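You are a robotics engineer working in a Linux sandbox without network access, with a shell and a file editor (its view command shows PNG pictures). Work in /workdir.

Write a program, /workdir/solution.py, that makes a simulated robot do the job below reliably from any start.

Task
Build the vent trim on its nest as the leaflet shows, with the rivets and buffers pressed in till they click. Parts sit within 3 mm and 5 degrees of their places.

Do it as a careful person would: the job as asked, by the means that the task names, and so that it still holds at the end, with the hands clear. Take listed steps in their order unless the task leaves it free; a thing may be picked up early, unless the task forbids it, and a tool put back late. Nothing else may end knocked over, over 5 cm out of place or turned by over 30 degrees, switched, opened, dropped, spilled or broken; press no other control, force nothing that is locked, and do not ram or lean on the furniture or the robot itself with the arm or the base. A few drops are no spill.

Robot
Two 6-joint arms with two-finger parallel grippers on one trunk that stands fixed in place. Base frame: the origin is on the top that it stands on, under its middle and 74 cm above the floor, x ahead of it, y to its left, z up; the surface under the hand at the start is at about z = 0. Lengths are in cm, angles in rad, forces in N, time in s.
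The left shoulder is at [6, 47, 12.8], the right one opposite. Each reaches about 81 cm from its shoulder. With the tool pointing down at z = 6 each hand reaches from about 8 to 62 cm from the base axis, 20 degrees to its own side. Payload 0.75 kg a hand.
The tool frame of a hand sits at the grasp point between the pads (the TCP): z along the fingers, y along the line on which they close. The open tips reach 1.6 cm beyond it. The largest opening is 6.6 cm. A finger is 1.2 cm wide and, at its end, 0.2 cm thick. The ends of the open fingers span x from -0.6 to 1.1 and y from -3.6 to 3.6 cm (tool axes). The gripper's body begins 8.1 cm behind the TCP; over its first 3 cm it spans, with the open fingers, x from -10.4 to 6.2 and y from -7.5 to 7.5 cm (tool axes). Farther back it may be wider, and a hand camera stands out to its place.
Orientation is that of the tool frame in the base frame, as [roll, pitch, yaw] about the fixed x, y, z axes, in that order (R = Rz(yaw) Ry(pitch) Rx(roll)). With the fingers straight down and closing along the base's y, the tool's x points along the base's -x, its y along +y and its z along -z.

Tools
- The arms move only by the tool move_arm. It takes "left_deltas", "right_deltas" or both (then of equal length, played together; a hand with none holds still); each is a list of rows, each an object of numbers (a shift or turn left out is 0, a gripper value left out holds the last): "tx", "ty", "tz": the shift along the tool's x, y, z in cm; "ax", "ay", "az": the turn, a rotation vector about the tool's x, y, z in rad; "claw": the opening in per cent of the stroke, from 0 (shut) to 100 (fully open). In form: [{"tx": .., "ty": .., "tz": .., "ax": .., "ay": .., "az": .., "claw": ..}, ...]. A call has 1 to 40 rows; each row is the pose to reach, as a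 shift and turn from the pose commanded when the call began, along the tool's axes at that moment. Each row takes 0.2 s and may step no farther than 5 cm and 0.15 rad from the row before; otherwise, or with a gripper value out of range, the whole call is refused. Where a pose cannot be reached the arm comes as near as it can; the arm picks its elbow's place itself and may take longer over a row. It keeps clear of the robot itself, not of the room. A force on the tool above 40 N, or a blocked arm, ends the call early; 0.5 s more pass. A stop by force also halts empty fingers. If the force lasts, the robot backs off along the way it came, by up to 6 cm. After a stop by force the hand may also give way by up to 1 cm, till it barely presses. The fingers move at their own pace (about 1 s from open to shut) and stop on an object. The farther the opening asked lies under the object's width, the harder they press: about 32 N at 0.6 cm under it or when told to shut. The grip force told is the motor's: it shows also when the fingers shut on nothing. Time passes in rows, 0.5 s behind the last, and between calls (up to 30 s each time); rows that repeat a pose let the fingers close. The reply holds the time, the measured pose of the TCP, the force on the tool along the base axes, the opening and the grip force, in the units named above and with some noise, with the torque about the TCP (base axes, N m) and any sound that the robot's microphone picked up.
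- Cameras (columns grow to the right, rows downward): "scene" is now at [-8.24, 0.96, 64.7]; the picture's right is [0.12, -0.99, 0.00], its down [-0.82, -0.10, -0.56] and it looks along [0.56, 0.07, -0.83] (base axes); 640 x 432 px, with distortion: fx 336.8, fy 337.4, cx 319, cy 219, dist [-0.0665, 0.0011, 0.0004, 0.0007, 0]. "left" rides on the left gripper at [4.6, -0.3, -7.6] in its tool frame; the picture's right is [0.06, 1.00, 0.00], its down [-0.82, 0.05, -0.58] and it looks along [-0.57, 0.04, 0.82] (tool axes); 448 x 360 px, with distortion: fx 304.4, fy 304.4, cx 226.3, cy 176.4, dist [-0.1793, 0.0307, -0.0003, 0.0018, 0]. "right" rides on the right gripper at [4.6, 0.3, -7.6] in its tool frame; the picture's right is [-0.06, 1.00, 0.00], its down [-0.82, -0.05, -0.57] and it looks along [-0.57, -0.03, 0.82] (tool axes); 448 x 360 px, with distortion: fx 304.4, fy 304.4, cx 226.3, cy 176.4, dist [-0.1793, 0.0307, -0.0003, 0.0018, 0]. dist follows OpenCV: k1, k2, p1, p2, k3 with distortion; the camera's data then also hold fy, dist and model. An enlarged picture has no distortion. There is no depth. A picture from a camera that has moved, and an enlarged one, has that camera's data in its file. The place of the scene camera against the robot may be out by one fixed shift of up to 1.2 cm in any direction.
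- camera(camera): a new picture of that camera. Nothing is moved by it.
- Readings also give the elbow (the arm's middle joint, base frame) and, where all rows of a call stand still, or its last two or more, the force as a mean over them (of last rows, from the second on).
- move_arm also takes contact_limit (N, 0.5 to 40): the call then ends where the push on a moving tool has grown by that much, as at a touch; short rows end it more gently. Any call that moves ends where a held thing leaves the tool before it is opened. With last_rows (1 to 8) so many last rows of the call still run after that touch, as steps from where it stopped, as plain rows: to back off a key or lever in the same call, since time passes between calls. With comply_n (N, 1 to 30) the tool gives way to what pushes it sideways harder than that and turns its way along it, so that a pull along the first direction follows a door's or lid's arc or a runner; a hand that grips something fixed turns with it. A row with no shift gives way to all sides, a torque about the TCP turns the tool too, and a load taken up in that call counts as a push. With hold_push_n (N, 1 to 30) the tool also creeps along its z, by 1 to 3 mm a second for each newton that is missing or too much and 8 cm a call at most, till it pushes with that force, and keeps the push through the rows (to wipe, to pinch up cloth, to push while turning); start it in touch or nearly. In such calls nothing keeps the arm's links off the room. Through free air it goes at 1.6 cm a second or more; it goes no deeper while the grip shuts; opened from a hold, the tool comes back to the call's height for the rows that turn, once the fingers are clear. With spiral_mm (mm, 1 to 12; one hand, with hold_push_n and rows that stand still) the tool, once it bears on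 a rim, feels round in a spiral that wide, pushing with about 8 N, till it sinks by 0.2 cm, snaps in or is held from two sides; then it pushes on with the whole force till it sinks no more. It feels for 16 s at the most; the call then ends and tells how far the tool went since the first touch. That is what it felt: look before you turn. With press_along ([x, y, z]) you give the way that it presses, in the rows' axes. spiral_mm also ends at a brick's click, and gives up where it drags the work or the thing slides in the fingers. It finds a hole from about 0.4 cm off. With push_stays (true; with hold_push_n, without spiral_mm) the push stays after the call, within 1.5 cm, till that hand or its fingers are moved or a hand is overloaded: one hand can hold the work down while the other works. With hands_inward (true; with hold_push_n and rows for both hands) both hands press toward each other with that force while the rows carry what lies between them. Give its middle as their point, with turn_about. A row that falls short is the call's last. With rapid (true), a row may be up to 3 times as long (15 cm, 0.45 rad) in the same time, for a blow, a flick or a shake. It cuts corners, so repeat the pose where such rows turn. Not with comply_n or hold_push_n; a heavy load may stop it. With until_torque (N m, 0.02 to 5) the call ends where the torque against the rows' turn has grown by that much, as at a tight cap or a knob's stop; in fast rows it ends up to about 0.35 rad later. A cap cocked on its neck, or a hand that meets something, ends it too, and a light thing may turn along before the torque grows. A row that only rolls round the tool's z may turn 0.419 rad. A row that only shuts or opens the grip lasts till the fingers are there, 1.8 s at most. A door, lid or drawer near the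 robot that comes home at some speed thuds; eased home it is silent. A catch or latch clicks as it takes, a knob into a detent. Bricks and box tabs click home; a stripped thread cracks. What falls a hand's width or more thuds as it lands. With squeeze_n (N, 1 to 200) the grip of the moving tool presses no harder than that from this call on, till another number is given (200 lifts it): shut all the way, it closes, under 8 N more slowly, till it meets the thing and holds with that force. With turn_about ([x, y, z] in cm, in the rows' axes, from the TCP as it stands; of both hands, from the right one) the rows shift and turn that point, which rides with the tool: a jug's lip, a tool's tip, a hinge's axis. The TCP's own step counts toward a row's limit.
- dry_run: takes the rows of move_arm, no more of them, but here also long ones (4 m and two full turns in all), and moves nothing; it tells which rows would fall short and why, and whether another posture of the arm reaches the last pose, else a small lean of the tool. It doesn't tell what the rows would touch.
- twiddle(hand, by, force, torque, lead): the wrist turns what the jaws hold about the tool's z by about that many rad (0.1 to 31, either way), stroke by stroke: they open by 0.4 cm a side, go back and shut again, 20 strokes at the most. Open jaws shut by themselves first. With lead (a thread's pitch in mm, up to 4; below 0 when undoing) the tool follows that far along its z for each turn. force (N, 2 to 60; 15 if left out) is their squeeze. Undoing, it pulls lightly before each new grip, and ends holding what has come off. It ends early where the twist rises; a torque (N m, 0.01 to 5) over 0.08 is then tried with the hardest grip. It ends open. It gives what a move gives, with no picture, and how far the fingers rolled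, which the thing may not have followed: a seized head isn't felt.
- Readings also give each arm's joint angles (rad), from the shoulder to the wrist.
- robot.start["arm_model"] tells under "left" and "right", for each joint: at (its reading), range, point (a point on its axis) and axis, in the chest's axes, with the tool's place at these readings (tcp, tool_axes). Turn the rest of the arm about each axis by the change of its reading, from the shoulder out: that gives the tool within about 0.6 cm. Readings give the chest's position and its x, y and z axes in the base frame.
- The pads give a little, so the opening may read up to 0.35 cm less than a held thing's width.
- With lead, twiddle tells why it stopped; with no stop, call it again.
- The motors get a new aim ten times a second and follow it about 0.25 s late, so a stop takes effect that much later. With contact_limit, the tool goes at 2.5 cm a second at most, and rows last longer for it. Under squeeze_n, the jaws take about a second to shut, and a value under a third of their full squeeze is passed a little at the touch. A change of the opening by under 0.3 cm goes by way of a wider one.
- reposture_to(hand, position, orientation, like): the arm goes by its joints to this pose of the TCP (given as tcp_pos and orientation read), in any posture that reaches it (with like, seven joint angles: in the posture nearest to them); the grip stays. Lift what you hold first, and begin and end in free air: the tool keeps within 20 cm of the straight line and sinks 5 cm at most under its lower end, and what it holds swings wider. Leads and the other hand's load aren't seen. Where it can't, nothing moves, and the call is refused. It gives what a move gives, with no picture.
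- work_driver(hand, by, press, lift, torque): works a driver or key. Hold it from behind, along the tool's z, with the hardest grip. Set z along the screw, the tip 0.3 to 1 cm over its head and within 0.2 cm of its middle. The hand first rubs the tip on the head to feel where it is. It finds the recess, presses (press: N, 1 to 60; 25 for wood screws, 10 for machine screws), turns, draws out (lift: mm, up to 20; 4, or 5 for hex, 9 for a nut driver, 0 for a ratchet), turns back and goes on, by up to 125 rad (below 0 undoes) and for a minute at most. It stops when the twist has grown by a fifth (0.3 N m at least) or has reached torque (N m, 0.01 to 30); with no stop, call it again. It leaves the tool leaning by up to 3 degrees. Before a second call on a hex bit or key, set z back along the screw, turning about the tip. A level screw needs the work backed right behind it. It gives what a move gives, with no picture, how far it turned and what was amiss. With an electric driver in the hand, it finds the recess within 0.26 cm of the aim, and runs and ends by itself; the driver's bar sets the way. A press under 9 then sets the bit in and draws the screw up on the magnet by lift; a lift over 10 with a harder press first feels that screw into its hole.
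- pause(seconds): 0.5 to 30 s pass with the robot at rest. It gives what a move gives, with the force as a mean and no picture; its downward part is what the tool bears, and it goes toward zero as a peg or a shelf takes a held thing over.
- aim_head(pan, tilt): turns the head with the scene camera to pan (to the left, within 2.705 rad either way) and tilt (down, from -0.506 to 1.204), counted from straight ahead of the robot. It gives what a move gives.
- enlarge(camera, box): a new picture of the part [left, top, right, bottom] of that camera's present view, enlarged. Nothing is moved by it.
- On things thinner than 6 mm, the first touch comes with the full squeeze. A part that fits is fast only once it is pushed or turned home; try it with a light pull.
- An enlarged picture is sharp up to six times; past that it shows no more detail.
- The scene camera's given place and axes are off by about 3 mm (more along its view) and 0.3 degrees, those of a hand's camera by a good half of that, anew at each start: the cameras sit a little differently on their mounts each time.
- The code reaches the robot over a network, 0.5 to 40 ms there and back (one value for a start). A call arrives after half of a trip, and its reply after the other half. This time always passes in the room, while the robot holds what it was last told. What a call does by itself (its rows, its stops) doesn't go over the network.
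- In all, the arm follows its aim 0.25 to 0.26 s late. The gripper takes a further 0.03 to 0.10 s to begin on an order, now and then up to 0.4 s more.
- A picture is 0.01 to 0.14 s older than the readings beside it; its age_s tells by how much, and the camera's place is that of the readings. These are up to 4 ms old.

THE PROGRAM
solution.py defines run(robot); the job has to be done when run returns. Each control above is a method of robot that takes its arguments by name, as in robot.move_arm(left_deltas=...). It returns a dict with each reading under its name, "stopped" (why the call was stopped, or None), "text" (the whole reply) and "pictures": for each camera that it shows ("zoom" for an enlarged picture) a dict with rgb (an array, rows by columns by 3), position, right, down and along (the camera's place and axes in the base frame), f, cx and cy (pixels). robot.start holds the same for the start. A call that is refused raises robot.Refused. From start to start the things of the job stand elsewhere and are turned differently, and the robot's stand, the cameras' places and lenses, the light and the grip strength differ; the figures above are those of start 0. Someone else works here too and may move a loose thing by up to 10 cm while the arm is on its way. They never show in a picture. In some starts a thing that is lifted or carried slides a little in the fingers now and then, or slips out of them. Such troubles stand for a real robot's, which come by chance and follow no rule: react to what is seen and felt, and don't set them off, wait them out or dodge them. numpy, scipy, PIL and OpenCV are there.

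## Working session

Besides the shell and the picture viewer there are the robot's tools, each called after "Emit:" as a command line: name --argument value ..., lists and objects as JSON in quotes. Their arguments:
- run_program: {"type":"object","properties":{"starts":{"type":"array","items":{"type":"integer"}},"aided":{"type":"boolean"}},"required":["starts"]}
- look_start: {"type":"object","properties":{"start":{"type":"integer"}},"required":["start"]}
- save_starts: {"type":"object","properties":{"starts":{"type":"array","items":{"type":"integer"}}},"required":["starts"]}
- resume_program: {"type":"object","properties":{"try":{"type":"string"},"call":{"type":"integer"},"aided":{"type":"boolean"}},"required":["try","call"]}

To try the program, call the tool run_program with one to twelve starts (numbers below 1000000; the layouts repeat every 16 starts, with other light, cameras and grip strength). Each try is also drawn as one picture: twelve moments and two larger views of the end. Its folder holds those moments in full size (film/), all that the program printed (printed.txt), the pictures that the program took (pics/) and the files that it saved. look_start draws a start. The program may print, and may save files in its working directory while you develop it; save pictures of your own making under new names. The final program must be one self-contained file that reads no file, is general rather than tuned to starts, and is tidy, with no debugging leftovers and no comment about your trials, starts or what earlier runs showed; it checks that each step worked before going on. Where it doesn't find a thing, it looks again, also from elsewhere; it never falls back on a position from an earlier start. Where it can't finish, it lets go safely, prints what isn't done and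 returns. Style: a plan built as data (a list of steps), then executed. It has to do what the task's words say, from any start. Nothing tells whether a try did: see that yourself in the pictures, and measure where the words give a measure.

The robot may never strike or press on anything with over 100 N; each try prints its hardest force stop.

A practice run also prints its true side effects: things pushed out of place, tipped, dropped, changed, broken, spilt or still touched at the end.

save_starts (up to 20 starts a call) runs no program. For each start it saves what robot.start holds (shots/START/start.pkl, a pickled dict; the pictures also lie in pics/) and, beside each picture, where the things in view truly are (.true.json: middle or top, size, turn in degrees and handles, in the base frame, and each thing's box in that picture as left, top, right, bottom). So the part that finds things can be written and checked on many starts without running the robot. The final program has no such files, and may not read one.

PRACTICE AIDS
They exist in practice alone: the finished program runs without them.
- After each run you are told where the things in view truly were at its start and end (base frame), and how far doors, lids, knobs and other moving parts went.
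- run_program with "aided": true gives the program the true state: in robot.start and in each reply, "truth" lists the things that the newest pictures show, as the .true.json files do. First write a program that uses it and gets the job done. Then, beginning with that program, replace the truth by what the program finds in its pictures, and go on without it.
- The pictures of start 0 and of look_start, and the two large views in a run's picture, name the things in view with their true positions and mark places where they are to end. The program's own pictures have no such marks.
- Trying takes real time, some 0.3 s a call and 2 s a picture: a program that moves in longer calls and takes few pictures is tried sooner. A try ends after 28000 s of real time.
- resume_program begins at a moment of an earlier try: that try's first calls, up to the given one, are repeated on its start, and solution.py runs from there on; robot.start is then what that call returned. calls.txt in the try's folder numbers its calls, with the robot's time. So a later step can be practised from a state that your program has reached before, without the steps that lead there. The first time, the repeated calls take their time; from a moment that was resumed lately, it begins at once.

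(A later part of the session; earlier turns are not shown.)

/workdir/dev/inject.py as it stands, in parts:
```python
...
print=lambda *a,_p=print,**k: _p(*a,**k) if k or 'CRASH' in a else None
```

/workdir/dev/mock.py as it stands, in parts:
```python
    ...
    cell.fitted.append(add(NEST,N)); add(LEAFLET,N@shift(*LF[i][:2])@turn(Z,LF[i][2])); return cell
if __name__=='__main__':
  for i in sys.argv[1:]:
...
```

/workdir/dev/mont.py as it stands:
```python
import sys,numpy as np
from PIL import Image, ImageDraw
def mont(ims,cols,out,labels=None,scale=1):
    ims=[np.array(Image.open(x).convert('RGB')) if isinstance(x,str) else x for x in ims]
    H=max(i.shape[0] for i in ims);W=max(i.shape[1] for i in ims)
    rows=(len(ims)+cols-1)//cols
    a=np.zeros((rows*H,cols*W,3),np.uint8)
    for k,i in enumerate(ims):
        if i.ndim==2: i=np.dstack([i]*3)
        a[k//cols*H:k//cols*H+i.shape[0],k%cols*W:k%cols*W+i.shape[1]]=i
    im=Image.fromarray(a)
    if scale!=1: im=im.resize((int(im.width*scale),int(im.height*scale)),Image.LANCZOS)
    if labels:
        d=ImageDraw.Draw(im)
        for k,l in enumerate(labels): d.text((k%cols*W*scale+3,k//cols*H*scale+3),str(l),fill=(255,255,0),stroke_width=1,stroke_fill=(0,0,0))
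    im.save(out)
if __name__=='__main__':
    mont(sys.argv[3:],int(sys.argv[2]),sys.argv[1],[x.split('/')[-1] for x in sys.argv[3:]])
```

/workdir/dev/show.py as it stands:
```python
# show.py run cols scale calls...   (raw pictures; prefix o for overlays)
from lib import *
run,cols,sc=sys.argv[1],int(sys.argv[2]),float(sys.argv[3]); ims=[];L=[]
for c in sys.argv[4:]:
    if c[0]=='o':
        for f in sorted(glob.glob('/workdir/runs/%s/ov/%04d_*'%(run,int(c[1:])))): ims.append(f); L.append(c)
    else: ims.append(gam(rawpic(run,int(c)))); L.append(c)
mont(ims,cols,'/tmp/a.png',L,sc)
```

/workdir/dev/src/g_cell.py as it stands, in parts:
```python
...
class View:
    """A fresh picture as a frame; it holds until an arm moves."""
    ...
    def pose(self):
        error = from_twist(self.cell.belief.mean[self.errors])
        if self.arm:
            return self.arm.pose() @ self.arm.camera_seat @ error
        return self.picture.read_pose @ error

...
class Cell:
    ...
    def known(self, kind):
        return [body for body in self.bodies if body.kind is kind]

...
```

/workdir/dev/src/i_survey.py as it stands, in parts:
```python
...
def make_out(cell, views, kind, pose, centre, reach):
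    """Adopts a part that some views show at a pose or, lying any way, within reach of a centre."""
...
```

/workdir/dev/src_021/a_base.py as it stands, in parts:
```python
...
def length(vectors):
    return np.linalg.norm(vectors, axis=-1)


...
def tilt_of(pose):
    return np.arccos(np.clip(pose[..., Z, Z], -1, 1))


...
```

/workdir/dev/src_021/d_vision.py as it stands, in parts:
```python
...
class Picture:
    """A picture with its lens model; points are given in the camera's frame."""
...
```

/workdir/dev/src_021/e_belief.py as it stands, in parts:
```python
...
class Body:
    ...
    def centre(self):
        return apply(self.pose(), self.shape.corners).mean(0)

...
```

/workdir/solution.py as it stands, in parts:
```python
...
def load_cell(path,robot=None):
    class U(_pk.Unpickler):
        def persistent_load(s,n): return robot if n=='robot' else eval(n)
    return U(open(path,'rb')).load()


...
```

```bash
cd /workdir/runs; awk -F'[][ ]' '$2>=1028 && $2<=1047' 022_start80/out.txt | grep -v ' see ' | cut -c1-190 | tail -32; cd ../dev; python3 show.py 022_start80 3 1 598 599 602 603 692 693; cp /tmp/a.png /tmp/b.png; python3 show.py 022_start84 3 1 679 680 683 684 1091 1092
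```

```text
[1030 1737/2773]   move l 4 to [39.59 11.41  6.1 ] lean -69 miss [-0.13 -0.05 -0.02] 3.3 mrad F [ 0.5 -0.5 -0.4] w 1.27
[1031 1737/2774]    MISS left carrier sup 0.46 seen 102 | err [-0.73  0.33  0.05] tilt 0
[1034 1737/2780]    MISS scene rivet sup 0.49 seen 6 | err [-0.84 -0.07  0.18] tilt 8
[1034 1737/2781]    MISS scene rivet sup 0.42 seen 7 | err [-0.89 -0.92  0.29] tilt 8
[1034 1737/2781]    MISS right rivet sup 0.45 seen 10 | err [-0.89 -0.92  0.29] tilt 8
[1034 1737/2781]   examined rivet 0.64 [39.47 11.59  6.  ] tilt 0.3 yaw -74.7 | err [-0.83  0.19  0.  ] tilt 8
[1034 1737/2781]   misfit rivet 0.16 0.02
[1035 1746/2797]   move l 29 to [39.59 11.42  4.1 ] lean -69 miss [ 0.15 -0.55  1.38] 34.7 mrad F [-1.1 -1.8  9.7] w 1.27
[1036 1746/2798]    MISS left carrier sup 0.46 seen 89 | err [-0.73  0.33  0.05] tilt 0
[1039 1746/2803]    MISS right rivet sup 0.43 seen 8 | err [-0.83 -0.04 -0.07] tilt 20
[1039 1746/2804]    MISS scene rivet sup 0.45 seen 7 | err [-0.89 -1.15  0.22] tilt 20
[1039 1746/2804]    MISS right rivet sup 0.44 seen 9 | err [-0.89 -1.15  0.22] tilt 20
[1039 1746/2804]   examined rivet 0.66 [39.75 11.12  5.52] tilt 10.2 yaw -74.3 | err [-0.83  0.14 -0.07] tilt 20
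[1039 1746/2804]   misfit rivet 0.66 1.57
[1040 1750/2809]   move l 6 to [39.73 10.89  7.36] lean -71 miss [-0.    0.03 -0.06] 2.9 mrad F [-1.8 -0.1  0. ] w 1.27
[1041 1752/2813]   move l 5 to [39.6  11.41  5.96] lean -81 miss [-0.07  0.1  -0.07] 8.3 mrad F [-0.1  0.1 -0.3] w 1.27
[1042 1752/2814]    MISS left carrier sup 0.38 seen 96 | err [-0.73  0.33  0.04] tilt 0
[1043 1752/2815]    MISS left carrier sup 0.48 seen 78 | err [-0.73  0.33  0.04] tilt 0
[1045 1752/2819]   examined rivet 0.75 [39.54 11.76  5.94] tilt 10.9 yaw -73.9 | err [-0.75  0.29  0.05] tilt 11
[1045 1752/2819]   misfit rivet 0.51 0.06
[1045 1752/2819] TROUBLE the rivet sits badly in the fingers
[1045 1752/2819] == recover
[1046 1754/2821]   grip l (0.0,) w 1.27 F 23.1
[1046 1754/2821] == lay_aside
[1046 1754/2821] == put_down
[1046 1754/2821] TROUBLE the rivet sits badly in the fingers
[1046 1754/2821] == recover
[1047 1755/2823]   grip l (0.0,) w 1.27 F 23.6
[1047 1755/2823] == lay_aside
[1047 1755/2823] == put_down
[1047 1755/2823] TROUBLE the rivet sits badly in the fingers
[1047 1755/2823] == recover
```

View /tmp/b.png

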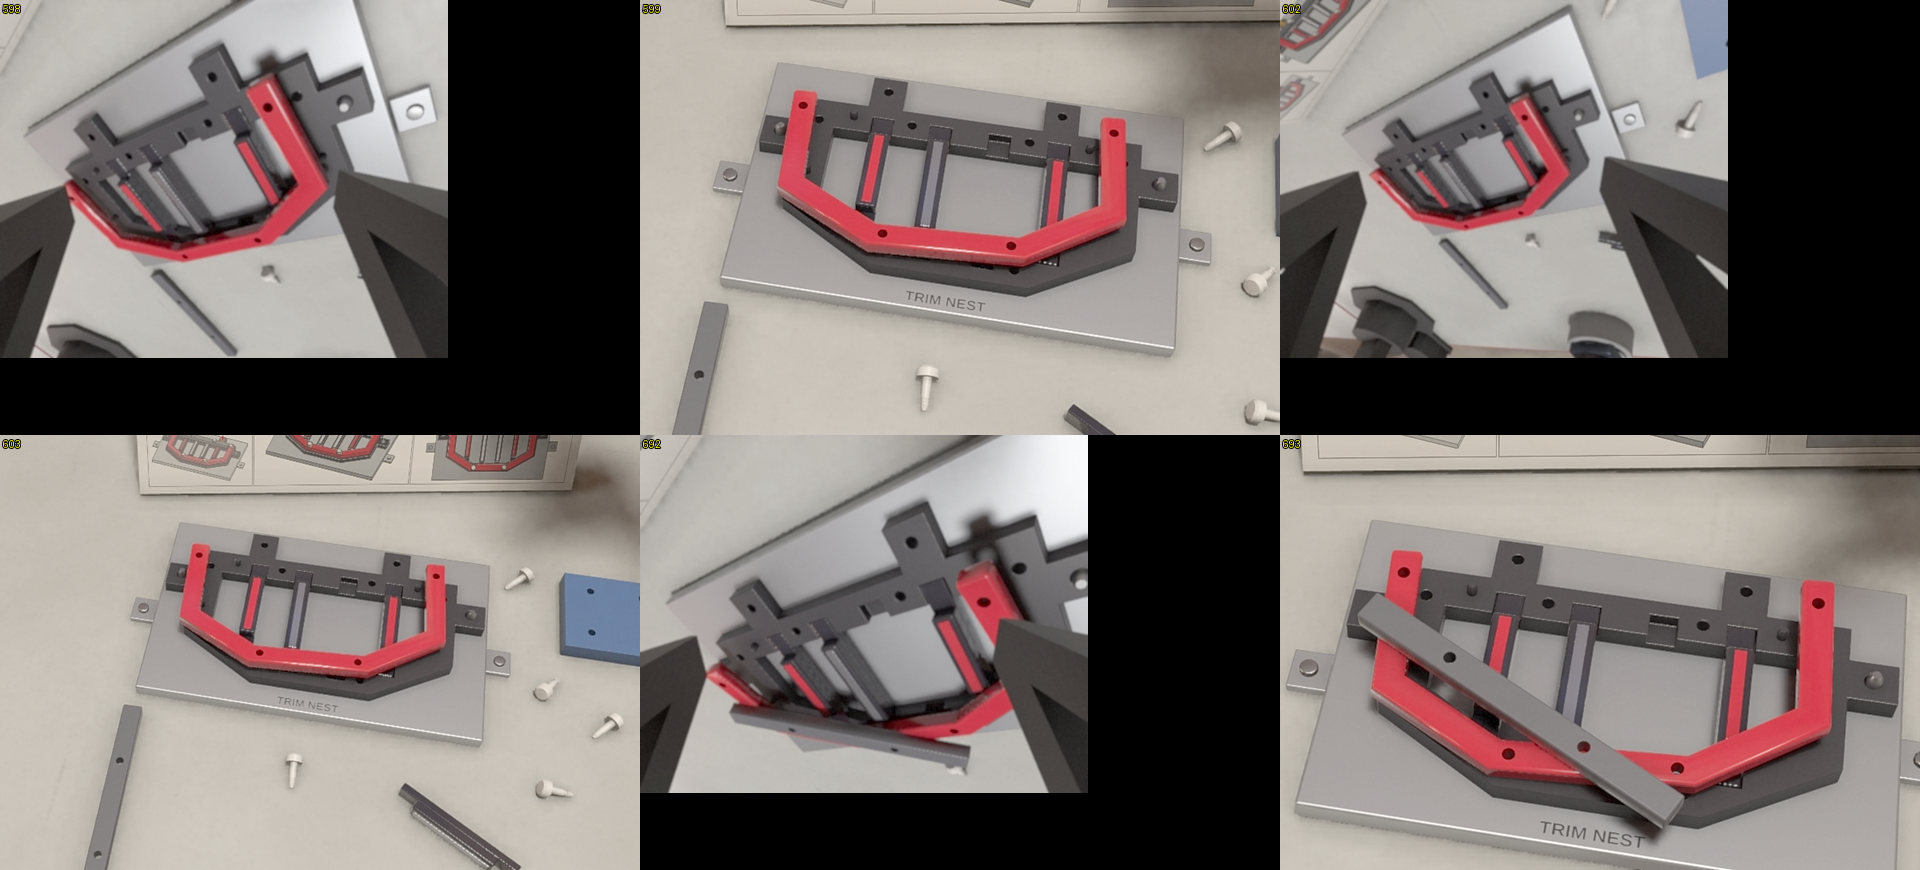

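View /tmp/a.png

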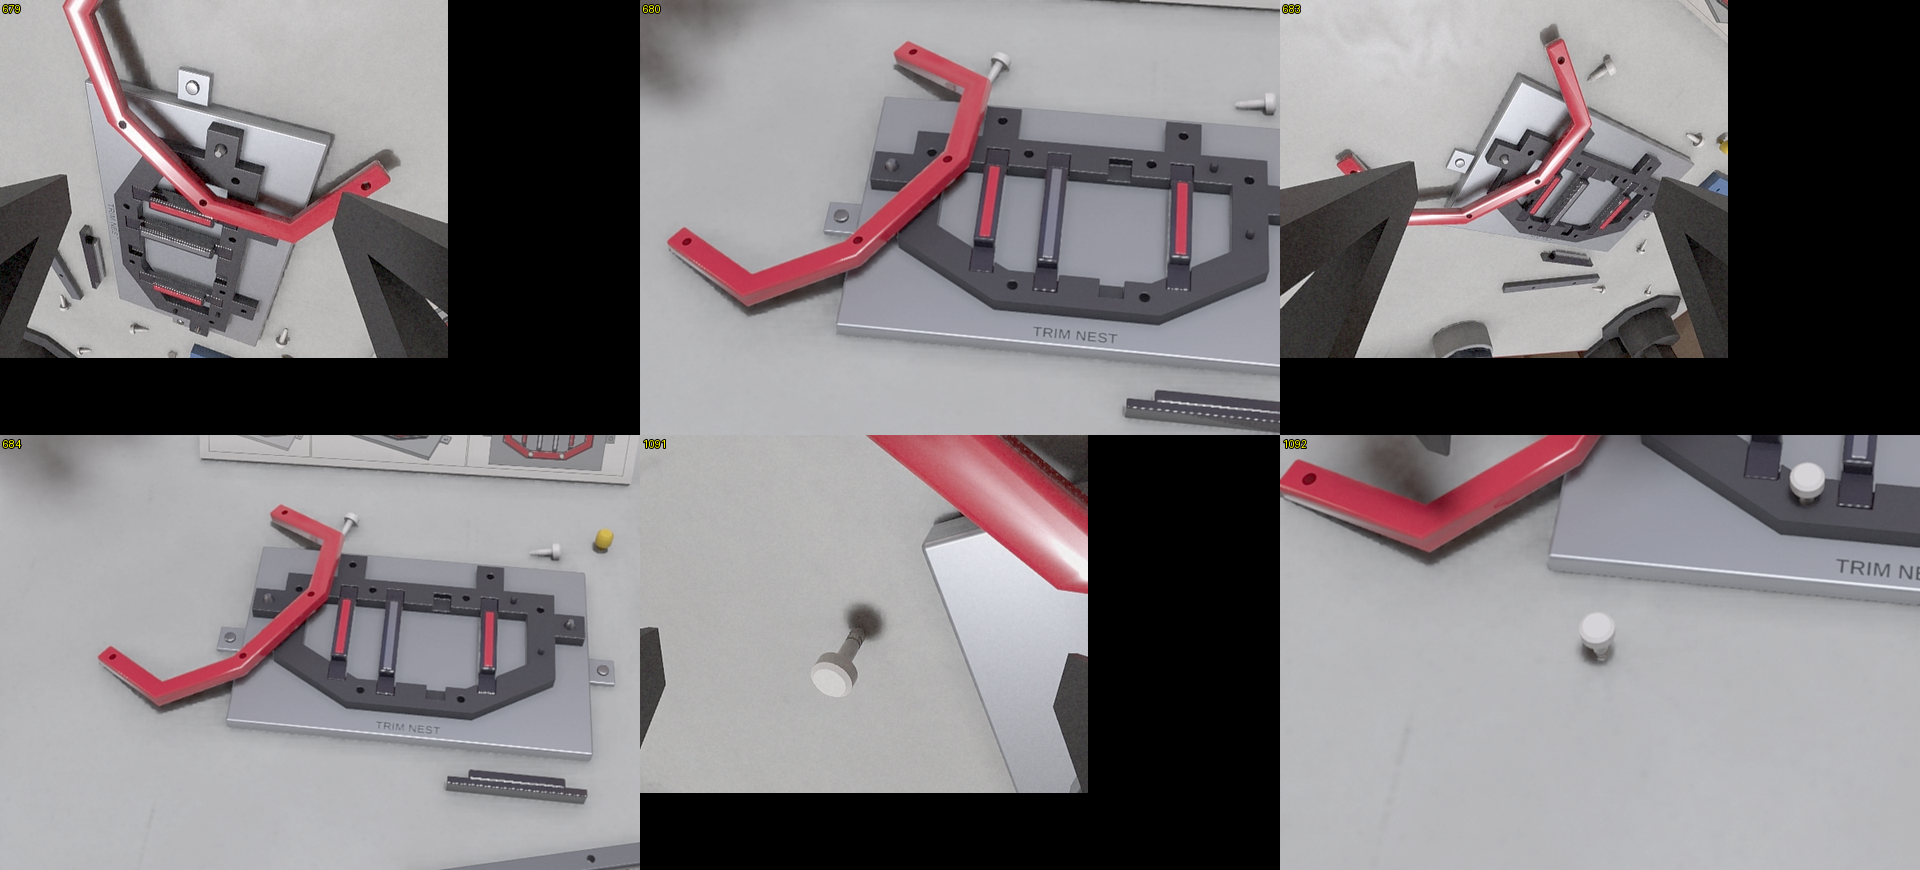

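```bash
cd /workdir/dev; cat src/d_vision.py src/e_belief.py; cat snap.py
```

```text
# ------------------------------------------------------------------ fitting shapes to pictures

Fit = namedtuple("Fit", "twist information support seen surprise")


class Picture:
    """A picture with its lens model; points are given in the camera's frame."""

    def __init__(self, data):
        self.rgb = np.asarray(data["rgb"], np.float32)
        self.size = np.array(self.rgb.shape[1::-1])
        self.focal = np.array([data["f"], data.get("fy", data["f"])])
        self.centre = np.array([data["cx"], data["cy"]])
        self.distortion = np.array(data.get("dist", np.zeros(5)), float)
        left, _, right = np.linalg.svd(np.c_[data["right"], data["down"], data["along"]])
        self.read_pose = shift(*data["position"])
        self.read_pose[:3, :3] = left @ right

    def project(self, points):
        flat = points[..., :2] / np.maximum(points[..., 2:], 1e-3)
        square = np.minimum((flat ** 2).sum(-1, keepdims=True), 2.5)
        k1, k2, p1, p2 = self.distortion[:4]
        scale = 1 + k1 * square + k2 * square ** 2 + 2 * flat.clip(-2, 2) @ [[p2], [p1]]
        return (flat * scale + square * [p2, p1]) * self.focal + self.centre

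    def rays(self, pixels):
        flat = ((np.array(pixels, float) - self.centre) / self.focal).reshape(-1, 1, 2)
        flat = (cv2.undistortPoints(flat, np.eye(3), self.distortion) if len(flat) else flat).reshape(-1, 2)
        return np.c_[flat, np.ones(len(flat))]

    def on_level(self, camera, pixels, level):
        """Where the rays through pixels meet a level plane, for a camera at that pose."""
        rays = self.rays(pixels) @ camera[:3, :3].T
        return camera[:3, 3] + rays * (level - camera[Z, 3]) / np.minimum(rays[:, 2:], -0.01)

    def shows(self, pixels, border=4):
        return ((pixels > border) & (pixels < self.size - 1 - border)).all(-1)

    @cached_property
    def smooth(self):
        return cv2.GaussianBlur(self.rgb, (0, 0), 0.9)

    @cached_property
    def grain(self):
        """The brightness slope that noise alone gives."""
        return 0.15 + 1.5 * np.median(np.abs(self.smooth[:, 2:] - self.smooth[:, :-2])[::3, ::3]) / 2

    @cached_property
    def edge_map(self):
        """Thin sharp edges; the two channels hold twice the angle of their normal."""
        def slopes(image):
            return (cv2.Sobel(image, -1, 1, 0) + 1j * cv2.Sobel(image, -1, 0, 1)) / 8

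        fine = (slopes(self.smooth) ** 2).mean(-1)
        wide = np.abs((slopes(cv2.GaussianBlur(self.rgb, (0, 0), 3.0)) ** 2).mean(-1))
        slope = np.sqrt(fine)
        strength = (np.abs(slope) - 1.15 * np.sqrt(wide)) / self.grain
        thin = cv2.Canny(np.int16(50 * slope.real), np.int16(50 * slope.imag),
                         75 * self.grain, 125 * self.grain, L2gradient=True) > 0
        edges = thin * np.clip(strength / 2.5 - 0.2, 0, 1) * fine / (np.abs(fine) + 1e-9)
        return np.dstack([edges.real, edges.imag]).astype(np.float32)

    def nearest_edges(self, pixels, normals, reach):
        """Offset along each normal to the best edge within reach, and how clear that edge is."""
        steps = np.arange(-np.ceil(reach.max()) - 6, np.ceil(reach.max()) + 7)
        lines = pixels[:, None] + steps[:, None] * normals[:, None]
        along = normals[:, None, ::-1] * [1, -1]
        profiles = [sample(self.smooth, lines + side * along) for side in (-1.5, 0, 1.5)]
        profile, drift = np.mean(profiles, 0), length(profiles[2] - profiles[0])[:, 5:-5] / (3 * np.sqrt(3))
        slope = length(profile[:, 5:-3] - profile[:, 3:-5]) / (2 * np.sqrt(3))
        wide = length(profile[:, 8:] - profile[:, :-8]) / (8 * np.sqrt(3))
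        before, peak, after = slope[:, :-2], slope[:, 1:-1], slope[:, 2:]
        aligned = (peak > before) & (peak >= after) & (drift < 0.5 * peak + 0.5 * self.grain)
        strength = aligned * np.maximum(peak - 1.15 * wide[:, 1:-1], 0) / self.grain
        offset = steps[5:-5] + 0.5 * (after - before) / np.maximum(2 * peak - before - after, 1e-6)
        merit = np.sqrt(strength) * np.exp(-(offset / reach[:, None]) ** 2)
        best = np.arange(len(pixels)), merit.argmax(1)
        return offset[best].clip(steps[0], steps[-1]), np.clip(strength[best] / 1.2 - 0.4, 0, 1)


def sample(image, pixels):
    return cv2.remap(image, pixels.astype(np.float32), None, cv2.INTER_LINEAR, borderMode=cv2.BORDER_REPLICATE)


class Contour:
    """The visible outline of a shape in a picture, and how a small twist of the shape moves it."""
    MOST_POINTS = 450

    def __init__(self, picture, shape, pose, hidden=None):
        eye = np.linalg.inv(pose)[:3, 3]
        point, tangent, outward, weight = shape.outline(eye)
        keep = np.flatnonzero(picture.shows(picture.project(apply(pose, point))))
        stride = max(1, round(len(keep) / self.MOST_POINTS))
        keep = keep[::stride]
        clear = point[keep] + 0.06 * outward[keep] + 0.25 * unit(eye - point[keep])
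        keep = keep[~shape.hides(clear, eye)]
        if hidden:
            keep = keep[~hidden(apply(pose, point[keep]))]
        point, tangent, outward, self.weight = point[keep], tangent[keep], outward[keep], weight[keep]
        self.seen = self.weight.sum() * stride * EDGE_STEP
        self.pixels = picture.project(apply(pose, point))
        moves = [tangent, outward, *np.eye(3), *[np.cross(axis, point) for axis in np.eye(3)]]
        flows = (picture.project(apply(pose, [point + 1e-3 * move for move in moves])) - self.pixels).transpose(1, 2, 0) * 1e3
        self.normals, self.flow = unit(flows[:, ::-1, 0] * [1, -1]), flows[..., 2:]
        self.slope = np.einsum("ni,nij->nj", self.normals, self.flow)
        self.noise = shape.softness * np.hypot(0.45, 0.018 * picture.focal[0] / length(eye - point))
        silhouette = np.abs(((eye - point) * outward).sum(1)) < 1e-6
        self.swell = silhouette * np.sign((flows[..., 1] * self.normals).sum(1)) * 1.5 * self.noise

    def stiffness(self):
        """The mean square of the outline's shift in pixels, as a quadratic form of the twist."""
        return self.slope.T @ (self.weight[:, None] * self.slope) / self.weight.sum()

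    def importance(self):
        """Weights that favour edges of a rare direction, such as the ends of a long part."""
        common = self.normals.T @ (self.weight[:, None] * self.normals) / self.weight.sum()
        rarity = (self.normals @ np.linalg.inv(common + 0.05 * np.eye(2)) * self.normals).sum(1)
        return self.weight * rarity / (self.weight @ rarity)


def rough_twist(picture, contour, spread):
    """The twist within the spread that lays the contour on edges best, by an annealed random search."""
    random = np.random.default_rng(0)
    prior, stiffness = np.linalg.inv(spread), contour.stiffness()
    few = slice(None, None, 1 + len(contour.pixels) // 250)
    pixels, flow, weight = contour.pixels[few], contour.flow[few], contour.importance()[few]
    angle = 2 * heading(contour.normals[few])
    wanted = np.c_[np.cos(angle), np.sin(angle)].astype(np.float32)
    finest = max(1.3, 1.3 * np.median(contour.noise))
    widest = np.clip(0.3 * np.sqrt(np.trace(stiffness @ spread)), finest, 3 * finest + 3)
    twists = random.normal(size=(1500, 6)) @ np.linalg.cholesky(spread).T * np.linspace(0, 1.8, 1500)[:, None] ** 0.5
    for blur in np.geomspace(widest, finest, 4):
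        field = cv2.GaussianBlur(picture.edge_map, (0, 0), blur) * np.float32(2.5 * blur)
        for step in (0.8, 0.5, 0.3):
            places = pixels + (twists @ flow.reshape(-1, 6).T).reshape(len(twists), -1, 2)
            match = np.einsum("tni,ni->tn", sample(field, places), wanted).clip(0, 1) @ weight / weight.sum()
            best = twists[np.argsort(0.004 * ((twists @ prior) * twists).sum(1) - match)[:40]]
            scatter = np.linalg.cholesky(np.linalg.inv(4 * prior + stiffness / (step * blur) ** 2))
            twists = np.r_[best, np.repeat(best, 7, 0) + random.normal(size=(280, 6)) @ scatter.T]
    return twists[0]


def fit_shape(picture, shape, pose, spread, hidden):
    """Fits a shape, expected at a pose in the camera's frame with a covariance, to the picture.

    Glare and rounded edges make an outline swell or shrink; that is fitted too, as a seventh unknown.
    """
    state, prior = np.zeros(7), block_diag(np.linalg.inv(spread), 1.0)
    contour = Contour(picture, shape, pose, hidden)
    if len(contour.pixels) >= 15 and np.trace(contour.stiffness() @ spread) > np.median(contour.noise) ** 2:
        state[:6] = rough_twist(picture, contour, spread)
    for reach in (5.0, 3.5, 3.0):
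        contour = Contour(picture, shape, pose @ from_twist(state[:6]), hidden)
        if len(contour.pixels) < 15:
            return Fit(state[:6], np.zeros((6, 6)), 0.0, 0.0, 0.0)
        offset, clarity = picture.nearest_edges(contour.pixels, contour.normals, reach * contour.noise)
        offset, slope = offset - contour.swell * state[6], np.c_[contour.slope, contour.swell]
        independent = np.clip(contour.seen / 0.6, 4, 12) / contour.weight.sum()
        for _ in range(4):
            agreement = clarity * np.exp(-(offset / (0.8 * reach * contour.noise)) ** 2)
            weighted = slope.T * (independent * contour.weight * agreement / contour.noise ** 2)
            certainty = weighted @ slope + prior
            step = np.linalg.solve(certainty, weighted @ offset - prior @ state)
            state, offset = state + step, offset - slope @ step
    twist, prior = state[:6], prior[:6, :6]
    information = np.linalg.inv(np.linalg.inv(certainty)[:6, :6]) - prior
    support = np.average(agreement, weights=contour.weight * contour.importance())
    return Fit(twist, information, support, contour.seen, twist @ prior @ twist)


def sweep(picture, camera, kind, rest, centre, reach, count, mask=True):
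    """The best poses for a thing that rests, turned any way, within reach of a centre.

    The picture's edges and the shape's outline are both cast on a level plane and correlated.
    """
    shape = kind.shape
    points = apply(rest, shape.edges[:, 0])
    radius, level = length(points[:, :2]).max(), centre[Z] + 0.8 * points[:, Z].max()
    cell = max(0.08, radius / 40, np.max(reach) / 150)
    span = np.ceil(np.broadcast_to(reach, 2) / cell).astype(int)
    half = span + int((radius + 1.5) / cell)
    size = [fft.next_fast_len(2 * cells + 1) for cells in half]

    def cast(pixels, normals, weights, origin):
        places = picture.on_level(camera, pixels, level) - centre
        steps = picture.on_level(camera, pixels + normals[:, ::-1] * [1, -1], level) - centre - places
        cells = np.rint(places[:, :2] / cell).astype(int)
        keep = (np.abs(cells) <= half).all(1)
        grid = np.zeros(size, np.complex64)
        np.add.at(grid, tuple((cells[keep] + origin).T), (np.exp(2j * heading(steps)) * weights * length(steps))[keep])
        return grid / np.float32(cell)

    rows, columns = np.nonzero(picture.edge_map.any(-1) & mask)
    edges = picture.edge_map[rows, columns]
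    normals = np.c_[np.cos(heading(edges) / 2), np.sin(heading(edges) / 2)]
    field = 3 * ndimage.gaussian_filter(cast(np.c_[columns, rows], normals, length(edges), half), 1.1)
    field = fft.fft2(field / np.maximum(np.abs(field), 1))
    found = []
    alike = len(kind.symmetries) if abs(rest[Z, Z]) > 0.99 else 1
    for yaw in np.arange(0, 2 * np.pi / alike, 2.2 * cell / radius):
        pose = shift(*centre) @ turn(Z, yaw) @ rest
        contour = Contour(picture, shape, between(camera, pose))
        if len(contour.pixels) >= 15:
            template = cast(contour.pixels, contour.normals, contour.importance(), half - span)
            scores = fft.ifft2(field * fft.fft2(template).conj()).real[:2 * span[X] + 1, :2 * span[Y] + 1]
            best = np.unravel_index(scores.argmax(), scores.shape)
            found.append((scores[best] / max(np.abs(template).sum(), 1e-6), shift(*(best - span) * cell) @ pose))
    poses = []
    for score, pose in sorted(found, key=lambda item: -item[0]):
        corners = apply(pose, shape.corners)
        if all(length(corners - apply(other, shape.corners)).max() > 10 * cell for _, other in poses):
            poses.append((score, pose))
    return poses[:count]
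# ------------------------------------------------------------------ what is known, and how well


class Belief:
    """A Kalman filter over all unknown errors. A frame is anything with pose() and unknowns()."""

    def __init__(self):
        self.mean, self.covariance = np.zeros(0), np.zeros((0, 0))

    def add(self, sigma):
        first = len(self.mean)
        self.mean = np.r_[self.mean, np.zeros(len(sigma))]
        self.covariance = block_diag(self.covariance, np.diag(np.square(sigma)))
        return np.arange(first, len(self.mean))

    def relate(self, base, frame):
        """The frame's pose in the base frame, and its twist for a change of each unknown."""
        poses = base.pose(), frame.pose()
        pose, slope = between(*poses), np.zeros((6, len(self.mean)))
        for which, moved in enumerate((base, frame)):
            for i in moved.unknowns():
                self.mean[i] += 1e-3
                nudged = (moved.pose(), poses[1]) if which == 0 else (poses[0], moved.pose())
                self.mean[i] -= 1e-3
                change = between(pose, between(*nudged))
                spin = (change - change.T)[[2, 0, 1], [1, 2, 0]] / 2
                slope[:, i] += np.r_[change[:3, 3], spin] * 1e3
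        return pose, slope

    def spread(self, slope):
        return slope @ self.covariance @ slope.T

    def update(self, slope, spread, fit):
        """Takes in a fit that was made with this spread as its prior."""
        gain = self.covariance @ slope.T @ np.linalg.inv(spread)
        remaining = np.linalg.inv(np.linalg.inv(spread) + fit.information)
        self.mean += gain @ fit.twist
        self.covariance -= gain @ (spread - remaining) @ gain.T
        self.covariance = (self.covariance + self.covariance.T) / 2

    def redefine(self, index, slope):
        """Makes these unknowns zero-mean errors that follow the present ones by the given slope."""
        self.mean[index] = 0
        self.covariance[index] = slope @ self.covariance
        self.covariance[:, index] = self.covariance @ slope.T

    def loosen(self, index, covariance):
        self.covariance[np.ix_(index, index)] += covariance

    def fade(self, index, kept, sigma):
        self.mean[index] *= kept
        self.covariance[index] *= kept
        self.covariance[:, index] *= kept
        self.loosen(index, np.diag(np.square(sigma)) * (1 - kept ** 2))


class Frame:
    """A frame given by a function for its pose and the unknowns which that function reads."""

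    def __init__(self, pose, index=()):
        self.pose, self.index = pose, index

    def unknowns(self):
        return self.index


TABLE = Frame(shift)


class Body:
    """A thing whose pose is followed; it rests on the table, on another body or in a hand."""

    def __init__(self, belief):
        self.belief, self.index = belief, belief.add(np.zeros(6))
        self.kind, self.shape, self.parent, self.anchor = None, None, TABLE, np.eye(4)

    def local_pose(self):
        return self.anchor @ from_twist(self.belief.mean[self.index])

    def pose(self):
        return self.parent.pose() @ self.local_pose()

    def centre(self):
        return apply(self.pose(), self.shape.corners).mean(0)

    def unknowns(self):
        return [*self.parent.unknowns(), *self.index]

    def set(self, kind, local_pose, parent=TABLE):
        self.kind, self.shape, self.parent, self.anchor = kind, kind.shape, parent, local_pose
        self.belief.fade(self.index, 0.0, np.zeros(6))

    def hand_to(self, parent):
        self.anchor, slope = self.belief.relate(parent, self)
        self.parent = parent
        self.belief.redefine(self.index, slope)

    def fold(self):
        self.anchor = self.local_pose()
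        self.belief.mean[self.index] = 0

    def leeway(self, sigma):
        """The covariance of its twist for shifts and turns of these sizes along its parent's axes.

        A turn counts as the way that it moves the body's far end.
        """
        turned = self.local_pose()[:3, :3]
        axes = block_diag(turned, turned / length(self.shape.corners).max())
        return axes.T @ np.diag(np.square(sigma)) @ axes

    def loosen(self, sigma):
        self.belief.loosen(self.index, self.leeway(sigma))
import pickle as _pk
def save_cell(cell,path):
    names={id(v):n for n,v in globals().items() if isinstance(v,(Kind,Frame)) and n.isupper() or n in('Cell','Arm','Body','Belief','Picture')}
    names.update({id(v.shape):n+'.shape' for n,v in globals().items() if isinstance(v,Kind) and n.isupper()}); names[id(cell.robot)]='robot'
    class P(_pk.Pickler):
        def persistent_id(s,o): return names.get(id(o))
    with open(path,'wb') as f: P(f).dump(cell)
def load_cell(path,robot=None):
    class U(_pk.Unpickler):
        def persistent_load(s,n): return robot if n=='robot' else eval(n)
    return U(open(path,'rb')).load()
```

```bash
cd /workdir/runs; grep -H 'NOTHING' 022_*/out.txt | cut -c1-110; ls 022_*/mo/*.pkl | wc -l
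```

```text
022_start80/out.txt:[148 278/560]   MAKE_OUT carrier [34.81 17.05  1.2 ] 4.0 NOTHING
022_start80/out.txt:[599 1071/1664]   MAKE_OUT rim [35.14  1.51  1.2 ] 4.0 NOTHING
022_start80/out.txt:[603 1084/1684]   MAKE_OUT rim [35.14  1.51  1.2 ] 9.0 NOTHING
022_start80/out.txt:[667 1165/1828]   MAKE_OUT closing bar [24.1  10.82  1.2 ] 4.0 NOTHING
022_start80/out.txt:[693 1227/1935]   MAKE_OUT closing bar [38.75  2.47  1.2 ] 4.0 NOTHING
022_start80/out.txt:[697 1244/1964]   MAKE_OUT closing bar [38.75  2.47  1.2 ] 9.0 NOTHING
022_start80/out.txt:[730 1288/2061]   MAKE_OUT closing bar [51.41 11.76  0.  ] 2.0 NOTHING
022_start80/out.txt:[981 1644/2636]   MAKE_OUT rivet [22.35 -2.41  1.2 ] 4.0 NOTHING
022_start81/out.txt:[461 849/1289]   MAKE_OUT short vane [28.41  4.53  1.2 ] 4.0 NOTHING
022_start82/out.txt:[475 700/1078]   MAKE_OUT rivet [34.53 -2.79  1.2 ] 4.0 NOTHING
022_start82/out.txt:[724 1206/1881]   MAKE_OUT rivet [34.42  9.59  1.2 ] 4.0 NOTHING
022_start83/out.txt:[533 828/1273]   MAKE_OUT rivet [41.2  -9.08  1.2 ] 4.0 NOTHING
022_start83/out.txt:[1070 1710/2700]   MAKE_OUT buffer [44.48 -4.57  1.2 ] 4.0 NOTHING
022_start84/out.txt:[241 426/704]   MAKE_OUT long vane [35.54 -5.73  1.2 ] 4.0 NOTHING
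022_start84/out.txt:[245 439/730]   MAKE_OUT long vane [35.54 -5.73  1.2 ] 9.0 NOTHING
022_start84/out.txt:[334 557/963]   MAKE_OUT long vane [33.83 -0.66  1.2 ] 4.0 NOTHING
022_start84/out.txt:[680 1223/1826]   MAKE_OUT rim [37.54  8.51  1.2 ] 4.0 NOTHING
022_start84/out.txt:[684 1236/1846]   MAKE_OUT rim [37.54  8.51  1.2 ] 9.0 NOTHING
022_start84/out.txt:[1092 1813/2767]   MAKE_OUT rivet [23.96 12.07  0.  ] 4.0 NOTHING
022_start84/out.txt:[1096 1830/2791]   MAKE_OUT rivet [23.96 12.07  0.  ] 9.0 NOTHING
022_start84/out.txt:[1131 1868/2869]   MAKE_OUT rivet [25.09 12.4   0.  ] 2.0 NOTHING
022_start89/out.txt:[184 309/603]   MAKE_OUT long vane [ 37.81 -22.87   0.  ] 4.0 NOTHING
022_start89/out.txt:[423 694/1110]   MAKE_OUT short vane [ 44.23 -19.82   0.  ] 4.0 NOTHING
022_start90/out.txt:[435 686/1103]   MAKE_OUT rivet [ 36.22 -13.09   1.2 ] 4.0 NOTHING
022_start90/out.txt:[439 702/1145]   MAKE_OUT rivet [ 36.22 -13.09   1.2 ] 9.0 NOTHING
022_start90/out.txt:[680 1074/1690]   MAKE_OUT rivet [40.49 15.55  1.2 ] 4.0 NOTHING
022_start90/out.txt:[684 1083/1718]   MAKE_OUT rivet [40.49 15.55  1.2 ] 9.0 NOTHING
022_start90/out.txt:[973 1564/2592]   MAKE_OUT rivet [34.69  1.2   1.2 ] 4.0 NOTHING
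022_start90/out.txt:[1045 1730/2797]   MAKE_OUT buffer [43.6  -4.65  1.2 ] 4.0 NOTHING
022_start95/out.txt:[256 408/702]   MAKE_OUT short vane [ 30.02 -20.6    1.2 ] 4.0 NOTHING
022_start95/out.txt:[521 940/1398]   MAKE_OUT rim [37.34 -4.08  1.2 ] 4.0 NOTHING
022_start95/out.txt:[612 1073/1600]   MAKE_OUT rivet [ 41.06 -18.67   1.2 ] 4.0 NOTHING
022_start95/out.txt:[756 1319/1954]   MAKE_OUT rivet [31.46 -4.61  1.2 ] 4.0 NOTHING
022_start95/out.txt:[824 1427/2116]   MAKE_OUT rivet [37.12 -1.64  1.2 ] 4.0 NOTHING
022_start95/out.txt:[828 1444/2145]   MAKE_OUT rivet [37.12 -1.64  1.2 ] 9.0 NOTHING
022_start95/out.txt:[1006 1718/2580]   MAKE_OUT rivet [ 41.9  -12.54   1.2 ] 4.0 NOTHING
022_start95/out.txt:[1093 1856/2775]   MAKE_OUT buffer [ 44.71 -15.98   1.2 ] 4.0 NOTHING
022_start95/out.txt:[1116 1901/2831]   MAKE_OUT buffer [ 25.84 -24.27   0.  ] 4.0 NOTHING
219
```

```bash
cd /workdir/dev; cat > mo.py <<'EOF'
from lib import *
def load(f):
    cell=load_cell(f); vs,a,truth=cell.dump
    views=[View(cell,c,Picture(d)) for c,d in vs]
    return cell,views,a,truth
def offset(cell,truth):
    E=[]
    for b in cell.bodies:
        ts=[t for t in truth if t['name'].endswith(b.kind.name)]
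        if ts: E.append(min((b.centre()-t['centre'] for t in ts),key=length))
    E=[e for e in E if length(e)<1.6]
    return np.median(E,0) if E else np.zeros(3)
def targets(cell,kind,truth):
    off=offset(cell,truth)
    return [(np.array(t['centre'])+off,t['tilt']) for t in truth if t['name'].endswith(kind.name) and all(length(b.centre()-off-t['centre'])>.8 for b in cell.known(kind))]
def bench(files):
    for f in files:
        cell,views,a,truth=load(f); kind,pose,centre,reach=a[:4]
        T=sorted(targets(cell,kind,truth),key=lambda t:length(t[0][:2]-centre[:2])); n=len(cell.bodies); t=time.time()
        make_out(cell,views,*a); t=time.time()-t
        s='%s %-11s r%d '%(f.split('start')[1].replace('/mo','')[:-4].ljust(8),kind.name,reach)
        if T: s+='true d %.1f z %.1f tilt %3d '%(np.abs(T[0][0][:2]-centre[:2]).max(),T[0][0][2],T[0][1])
        if len(cell.bodies)>n:
            b=cell.bodies[-1]; e=min([(length(b.centre()-c),abs(np.degrees(tilt_of(b.pose()))-ti)) for c,ti in T],default=(99,99))
            s+='%s e %.2f dtilt %.0f'%('ok' if e[0]<.5 and e[1]<15 else 'WRONG',*e)
        else: s+='MISS' if T and np.abs(T[0][0][:2]-centre[:2]).max()<reach else 'none'
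        print(s,'%.0fs'%t,flush=True)
if __name__=='__main__':
    fs=sorted(glob.glob('/workdir/runs/02[2-9]_*/mo/*.pkl'),key=lambda f:(f.split('/')[3],int(f.split('/')[-1][:-4])))
    fs=[f for f in fs if int(f.split('/')[-1][:-4])>140]
    i,n=int(sys.argv[1]),int(sys.argv[2]); bench(fs[i::n])
EOF
export OMP_NUM_THREADS=1 OPENBLAS_NUM_THREADS=1; (python3 mo.py 0 2 > /tmp/m0.txt 2>&1 & python3 mo.py 1 2 > /tmp/m1.txt 2>&1; wait); cat /tmp/m0.txt /tmp/m1.txt | sort > /tmp/mo_a.txt; grep -c ' ok ' /tmp/mo_a.txt; grep -v ' ok ' /tmp/mo_a.txt
```

```text
Still running in the background as job /tmp/bash_jobs.1000/b27929c0343a (pid 6872).
```

```bash
cat /tmp/bash_jobs.1000/b27929c0343a/stdout
```

```text
105
80/148   carrier     r4 true d 6.5 z 1.6 tilt   4 none 10s
80/599   rim         r4 true d 0.6 z 3.7 tilt   1 MISS 11s
80/603   rim         r9 true d 0.6 z 3.7 tilt   1 MISS 11s
80/667   closing bar r4 true d 6.5 z 0.6 tilt   0 none 12s
80/693   closing bar r4 true d 6.5 z 4.5 tilt   8 none 16s
80/697   closing bar r9 true d 6.5 z 4.5 tilt   8 MISS 19s
80/730   closing bar r2 true d 19.1 z 4.5 tilt   8 none 14s
80/981   rivet       r4 true d 7.2 z 0.5 tilt  77 none 17s
81/461   short vane  r4 true d 6.3 z 0.8 tilt   0 none 14s
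82/475   rivet       r4 true d 8.6 z 0.5 tilt  77 none 8s
82/724   rivet       r4 true d 4.7 z 2.6 tilt 134 none 14s
83/1070  buffer      r4 true d 6.7 z 2.0 tilt  90 none 8s
83/533   rivet       r4 true d 6.9 z 1.4 tilt 180 none 10s
84/1092  rivet       r4 true d 0.1 z 1.4 tilt   0 MISS 11s
84/1096  rivet       r9 true d 0.1 z 1.4 tilt   0 MISS 11s
84/1131  rivet       r2 true d 1.2 z 1.4 tilt   0 MISS 9s
84/241   long vane   r4 true d 8.6 z 1.9 tilt  16 none 11s
84/245   long vane   r9 true d 8.6 z 1.9 tilt  16 MISS 16s
84/334   long vane   r4 true d 8.2 z 0.7 tilt  90 none 13s
84/680   rim         r4 true d 7.2 z 2.4 tilt  13 none 7s
84/684   rim         r9 true d 7.2 z 2.4 tilt  13 MISS 8s
89/184   long vane   r4 true d 7.4 z 2.4 tilt   0 none 10s
89/423   short vane  r4 true d 9.7 z 0.8 tilt   0 none 9s
90/1021  buffer      r4 true d 1.8 z 1.3 tilt  90 WRONG e 0.70 dtilt 0 15s
90/1045  buffer      r4 true d 9.4 z 0.1 tilt  90 none 10s
90/1051  buffer      r9 true d 9.4 z 0.1 tilt  90 WRONG e 0.72 dtilt 0 17s
90/435   rivet       r4 true d 6.0 z 0.5 tilt  77 none 12s
90/439   rivet       r9 true d 6.0 z 0.5 tilt  77 MISS 15s
90/680   rivet       r4 true d 13.6 z 0.5 tilt  77 none 8s
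90/684   rivet       r9 true d 13.6 z 0.5 tilt  77 none 15s
90/940   rivet       r4 true d 0.8 z 1.1 tilt  77 WRONG e 0.85 dtilt 1 17s
90/973   rivet       r4 true d 0.4 z 1.0 tilt  77 MISS 19s
90/977   rivet       r9 true d 0.4 z 1.0 tilt  77 WRONG e 1.39 dtilt 36 15s
90/999   rivet       r4 true d 2.4 z 1.0 tilt  77 WRONG e 0.73 dtilt 2 12s
95/1006  rivet       r4 true d 6.1 z 1.7 tilt  77 none 13s
95/1093  buffer      r4 true d 10.2 z 1.1 tilt 130 none 9s
95/1097  buffer      r9 true d 10.2 z 1.1 tilt 130 WRONG e 0.62 dtilt 57 10s
95/1116  buffer      r4 true d 7.9 z 0.8 tilt  90 none 10s
95/1135  buffer      r4 true d 0.5 z 1.1 tilt 130 WRONG e 0.57 dtilt 54 20s
95/1150  buffer      r4 true d 0.5 z 1.1 tilt 130 WRONG e 0.56 dtilt 53 16s
95/1154  buffer      r9 true d 0.5 z 1.1 tilt 130 WRONG e 0.57 dtilt 53 14s
95/1224  buffer      r4 true d 0.5 z 1.1 tilt 130 WRONG e 0.56 dtilt 53 17s
95/1232  buffer      r9 true d 0.5 z 1.1 tilt 130 WRONG e 0.56 dtilt 53 17s
95/256   short vane  r4 true d 7.9 z 0.7 tilt  90 none 17s
95/521   rim         r4 true d 10.5 z 2.4 tilt   9 none 10s
95/612   rivet       r4 true d 5.3 z 1.7 tilt  77 none 10s
95/756   rivet       r4 true d 1.0 z 4.0 tilt  76 MISS 12s
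95/824   rivet       r4 true d 15.8 z 0.5 tilt  77 none 19s
95/828   rivet       r9 true d 15.8 z 0.5 tilt  77 none 15s
```

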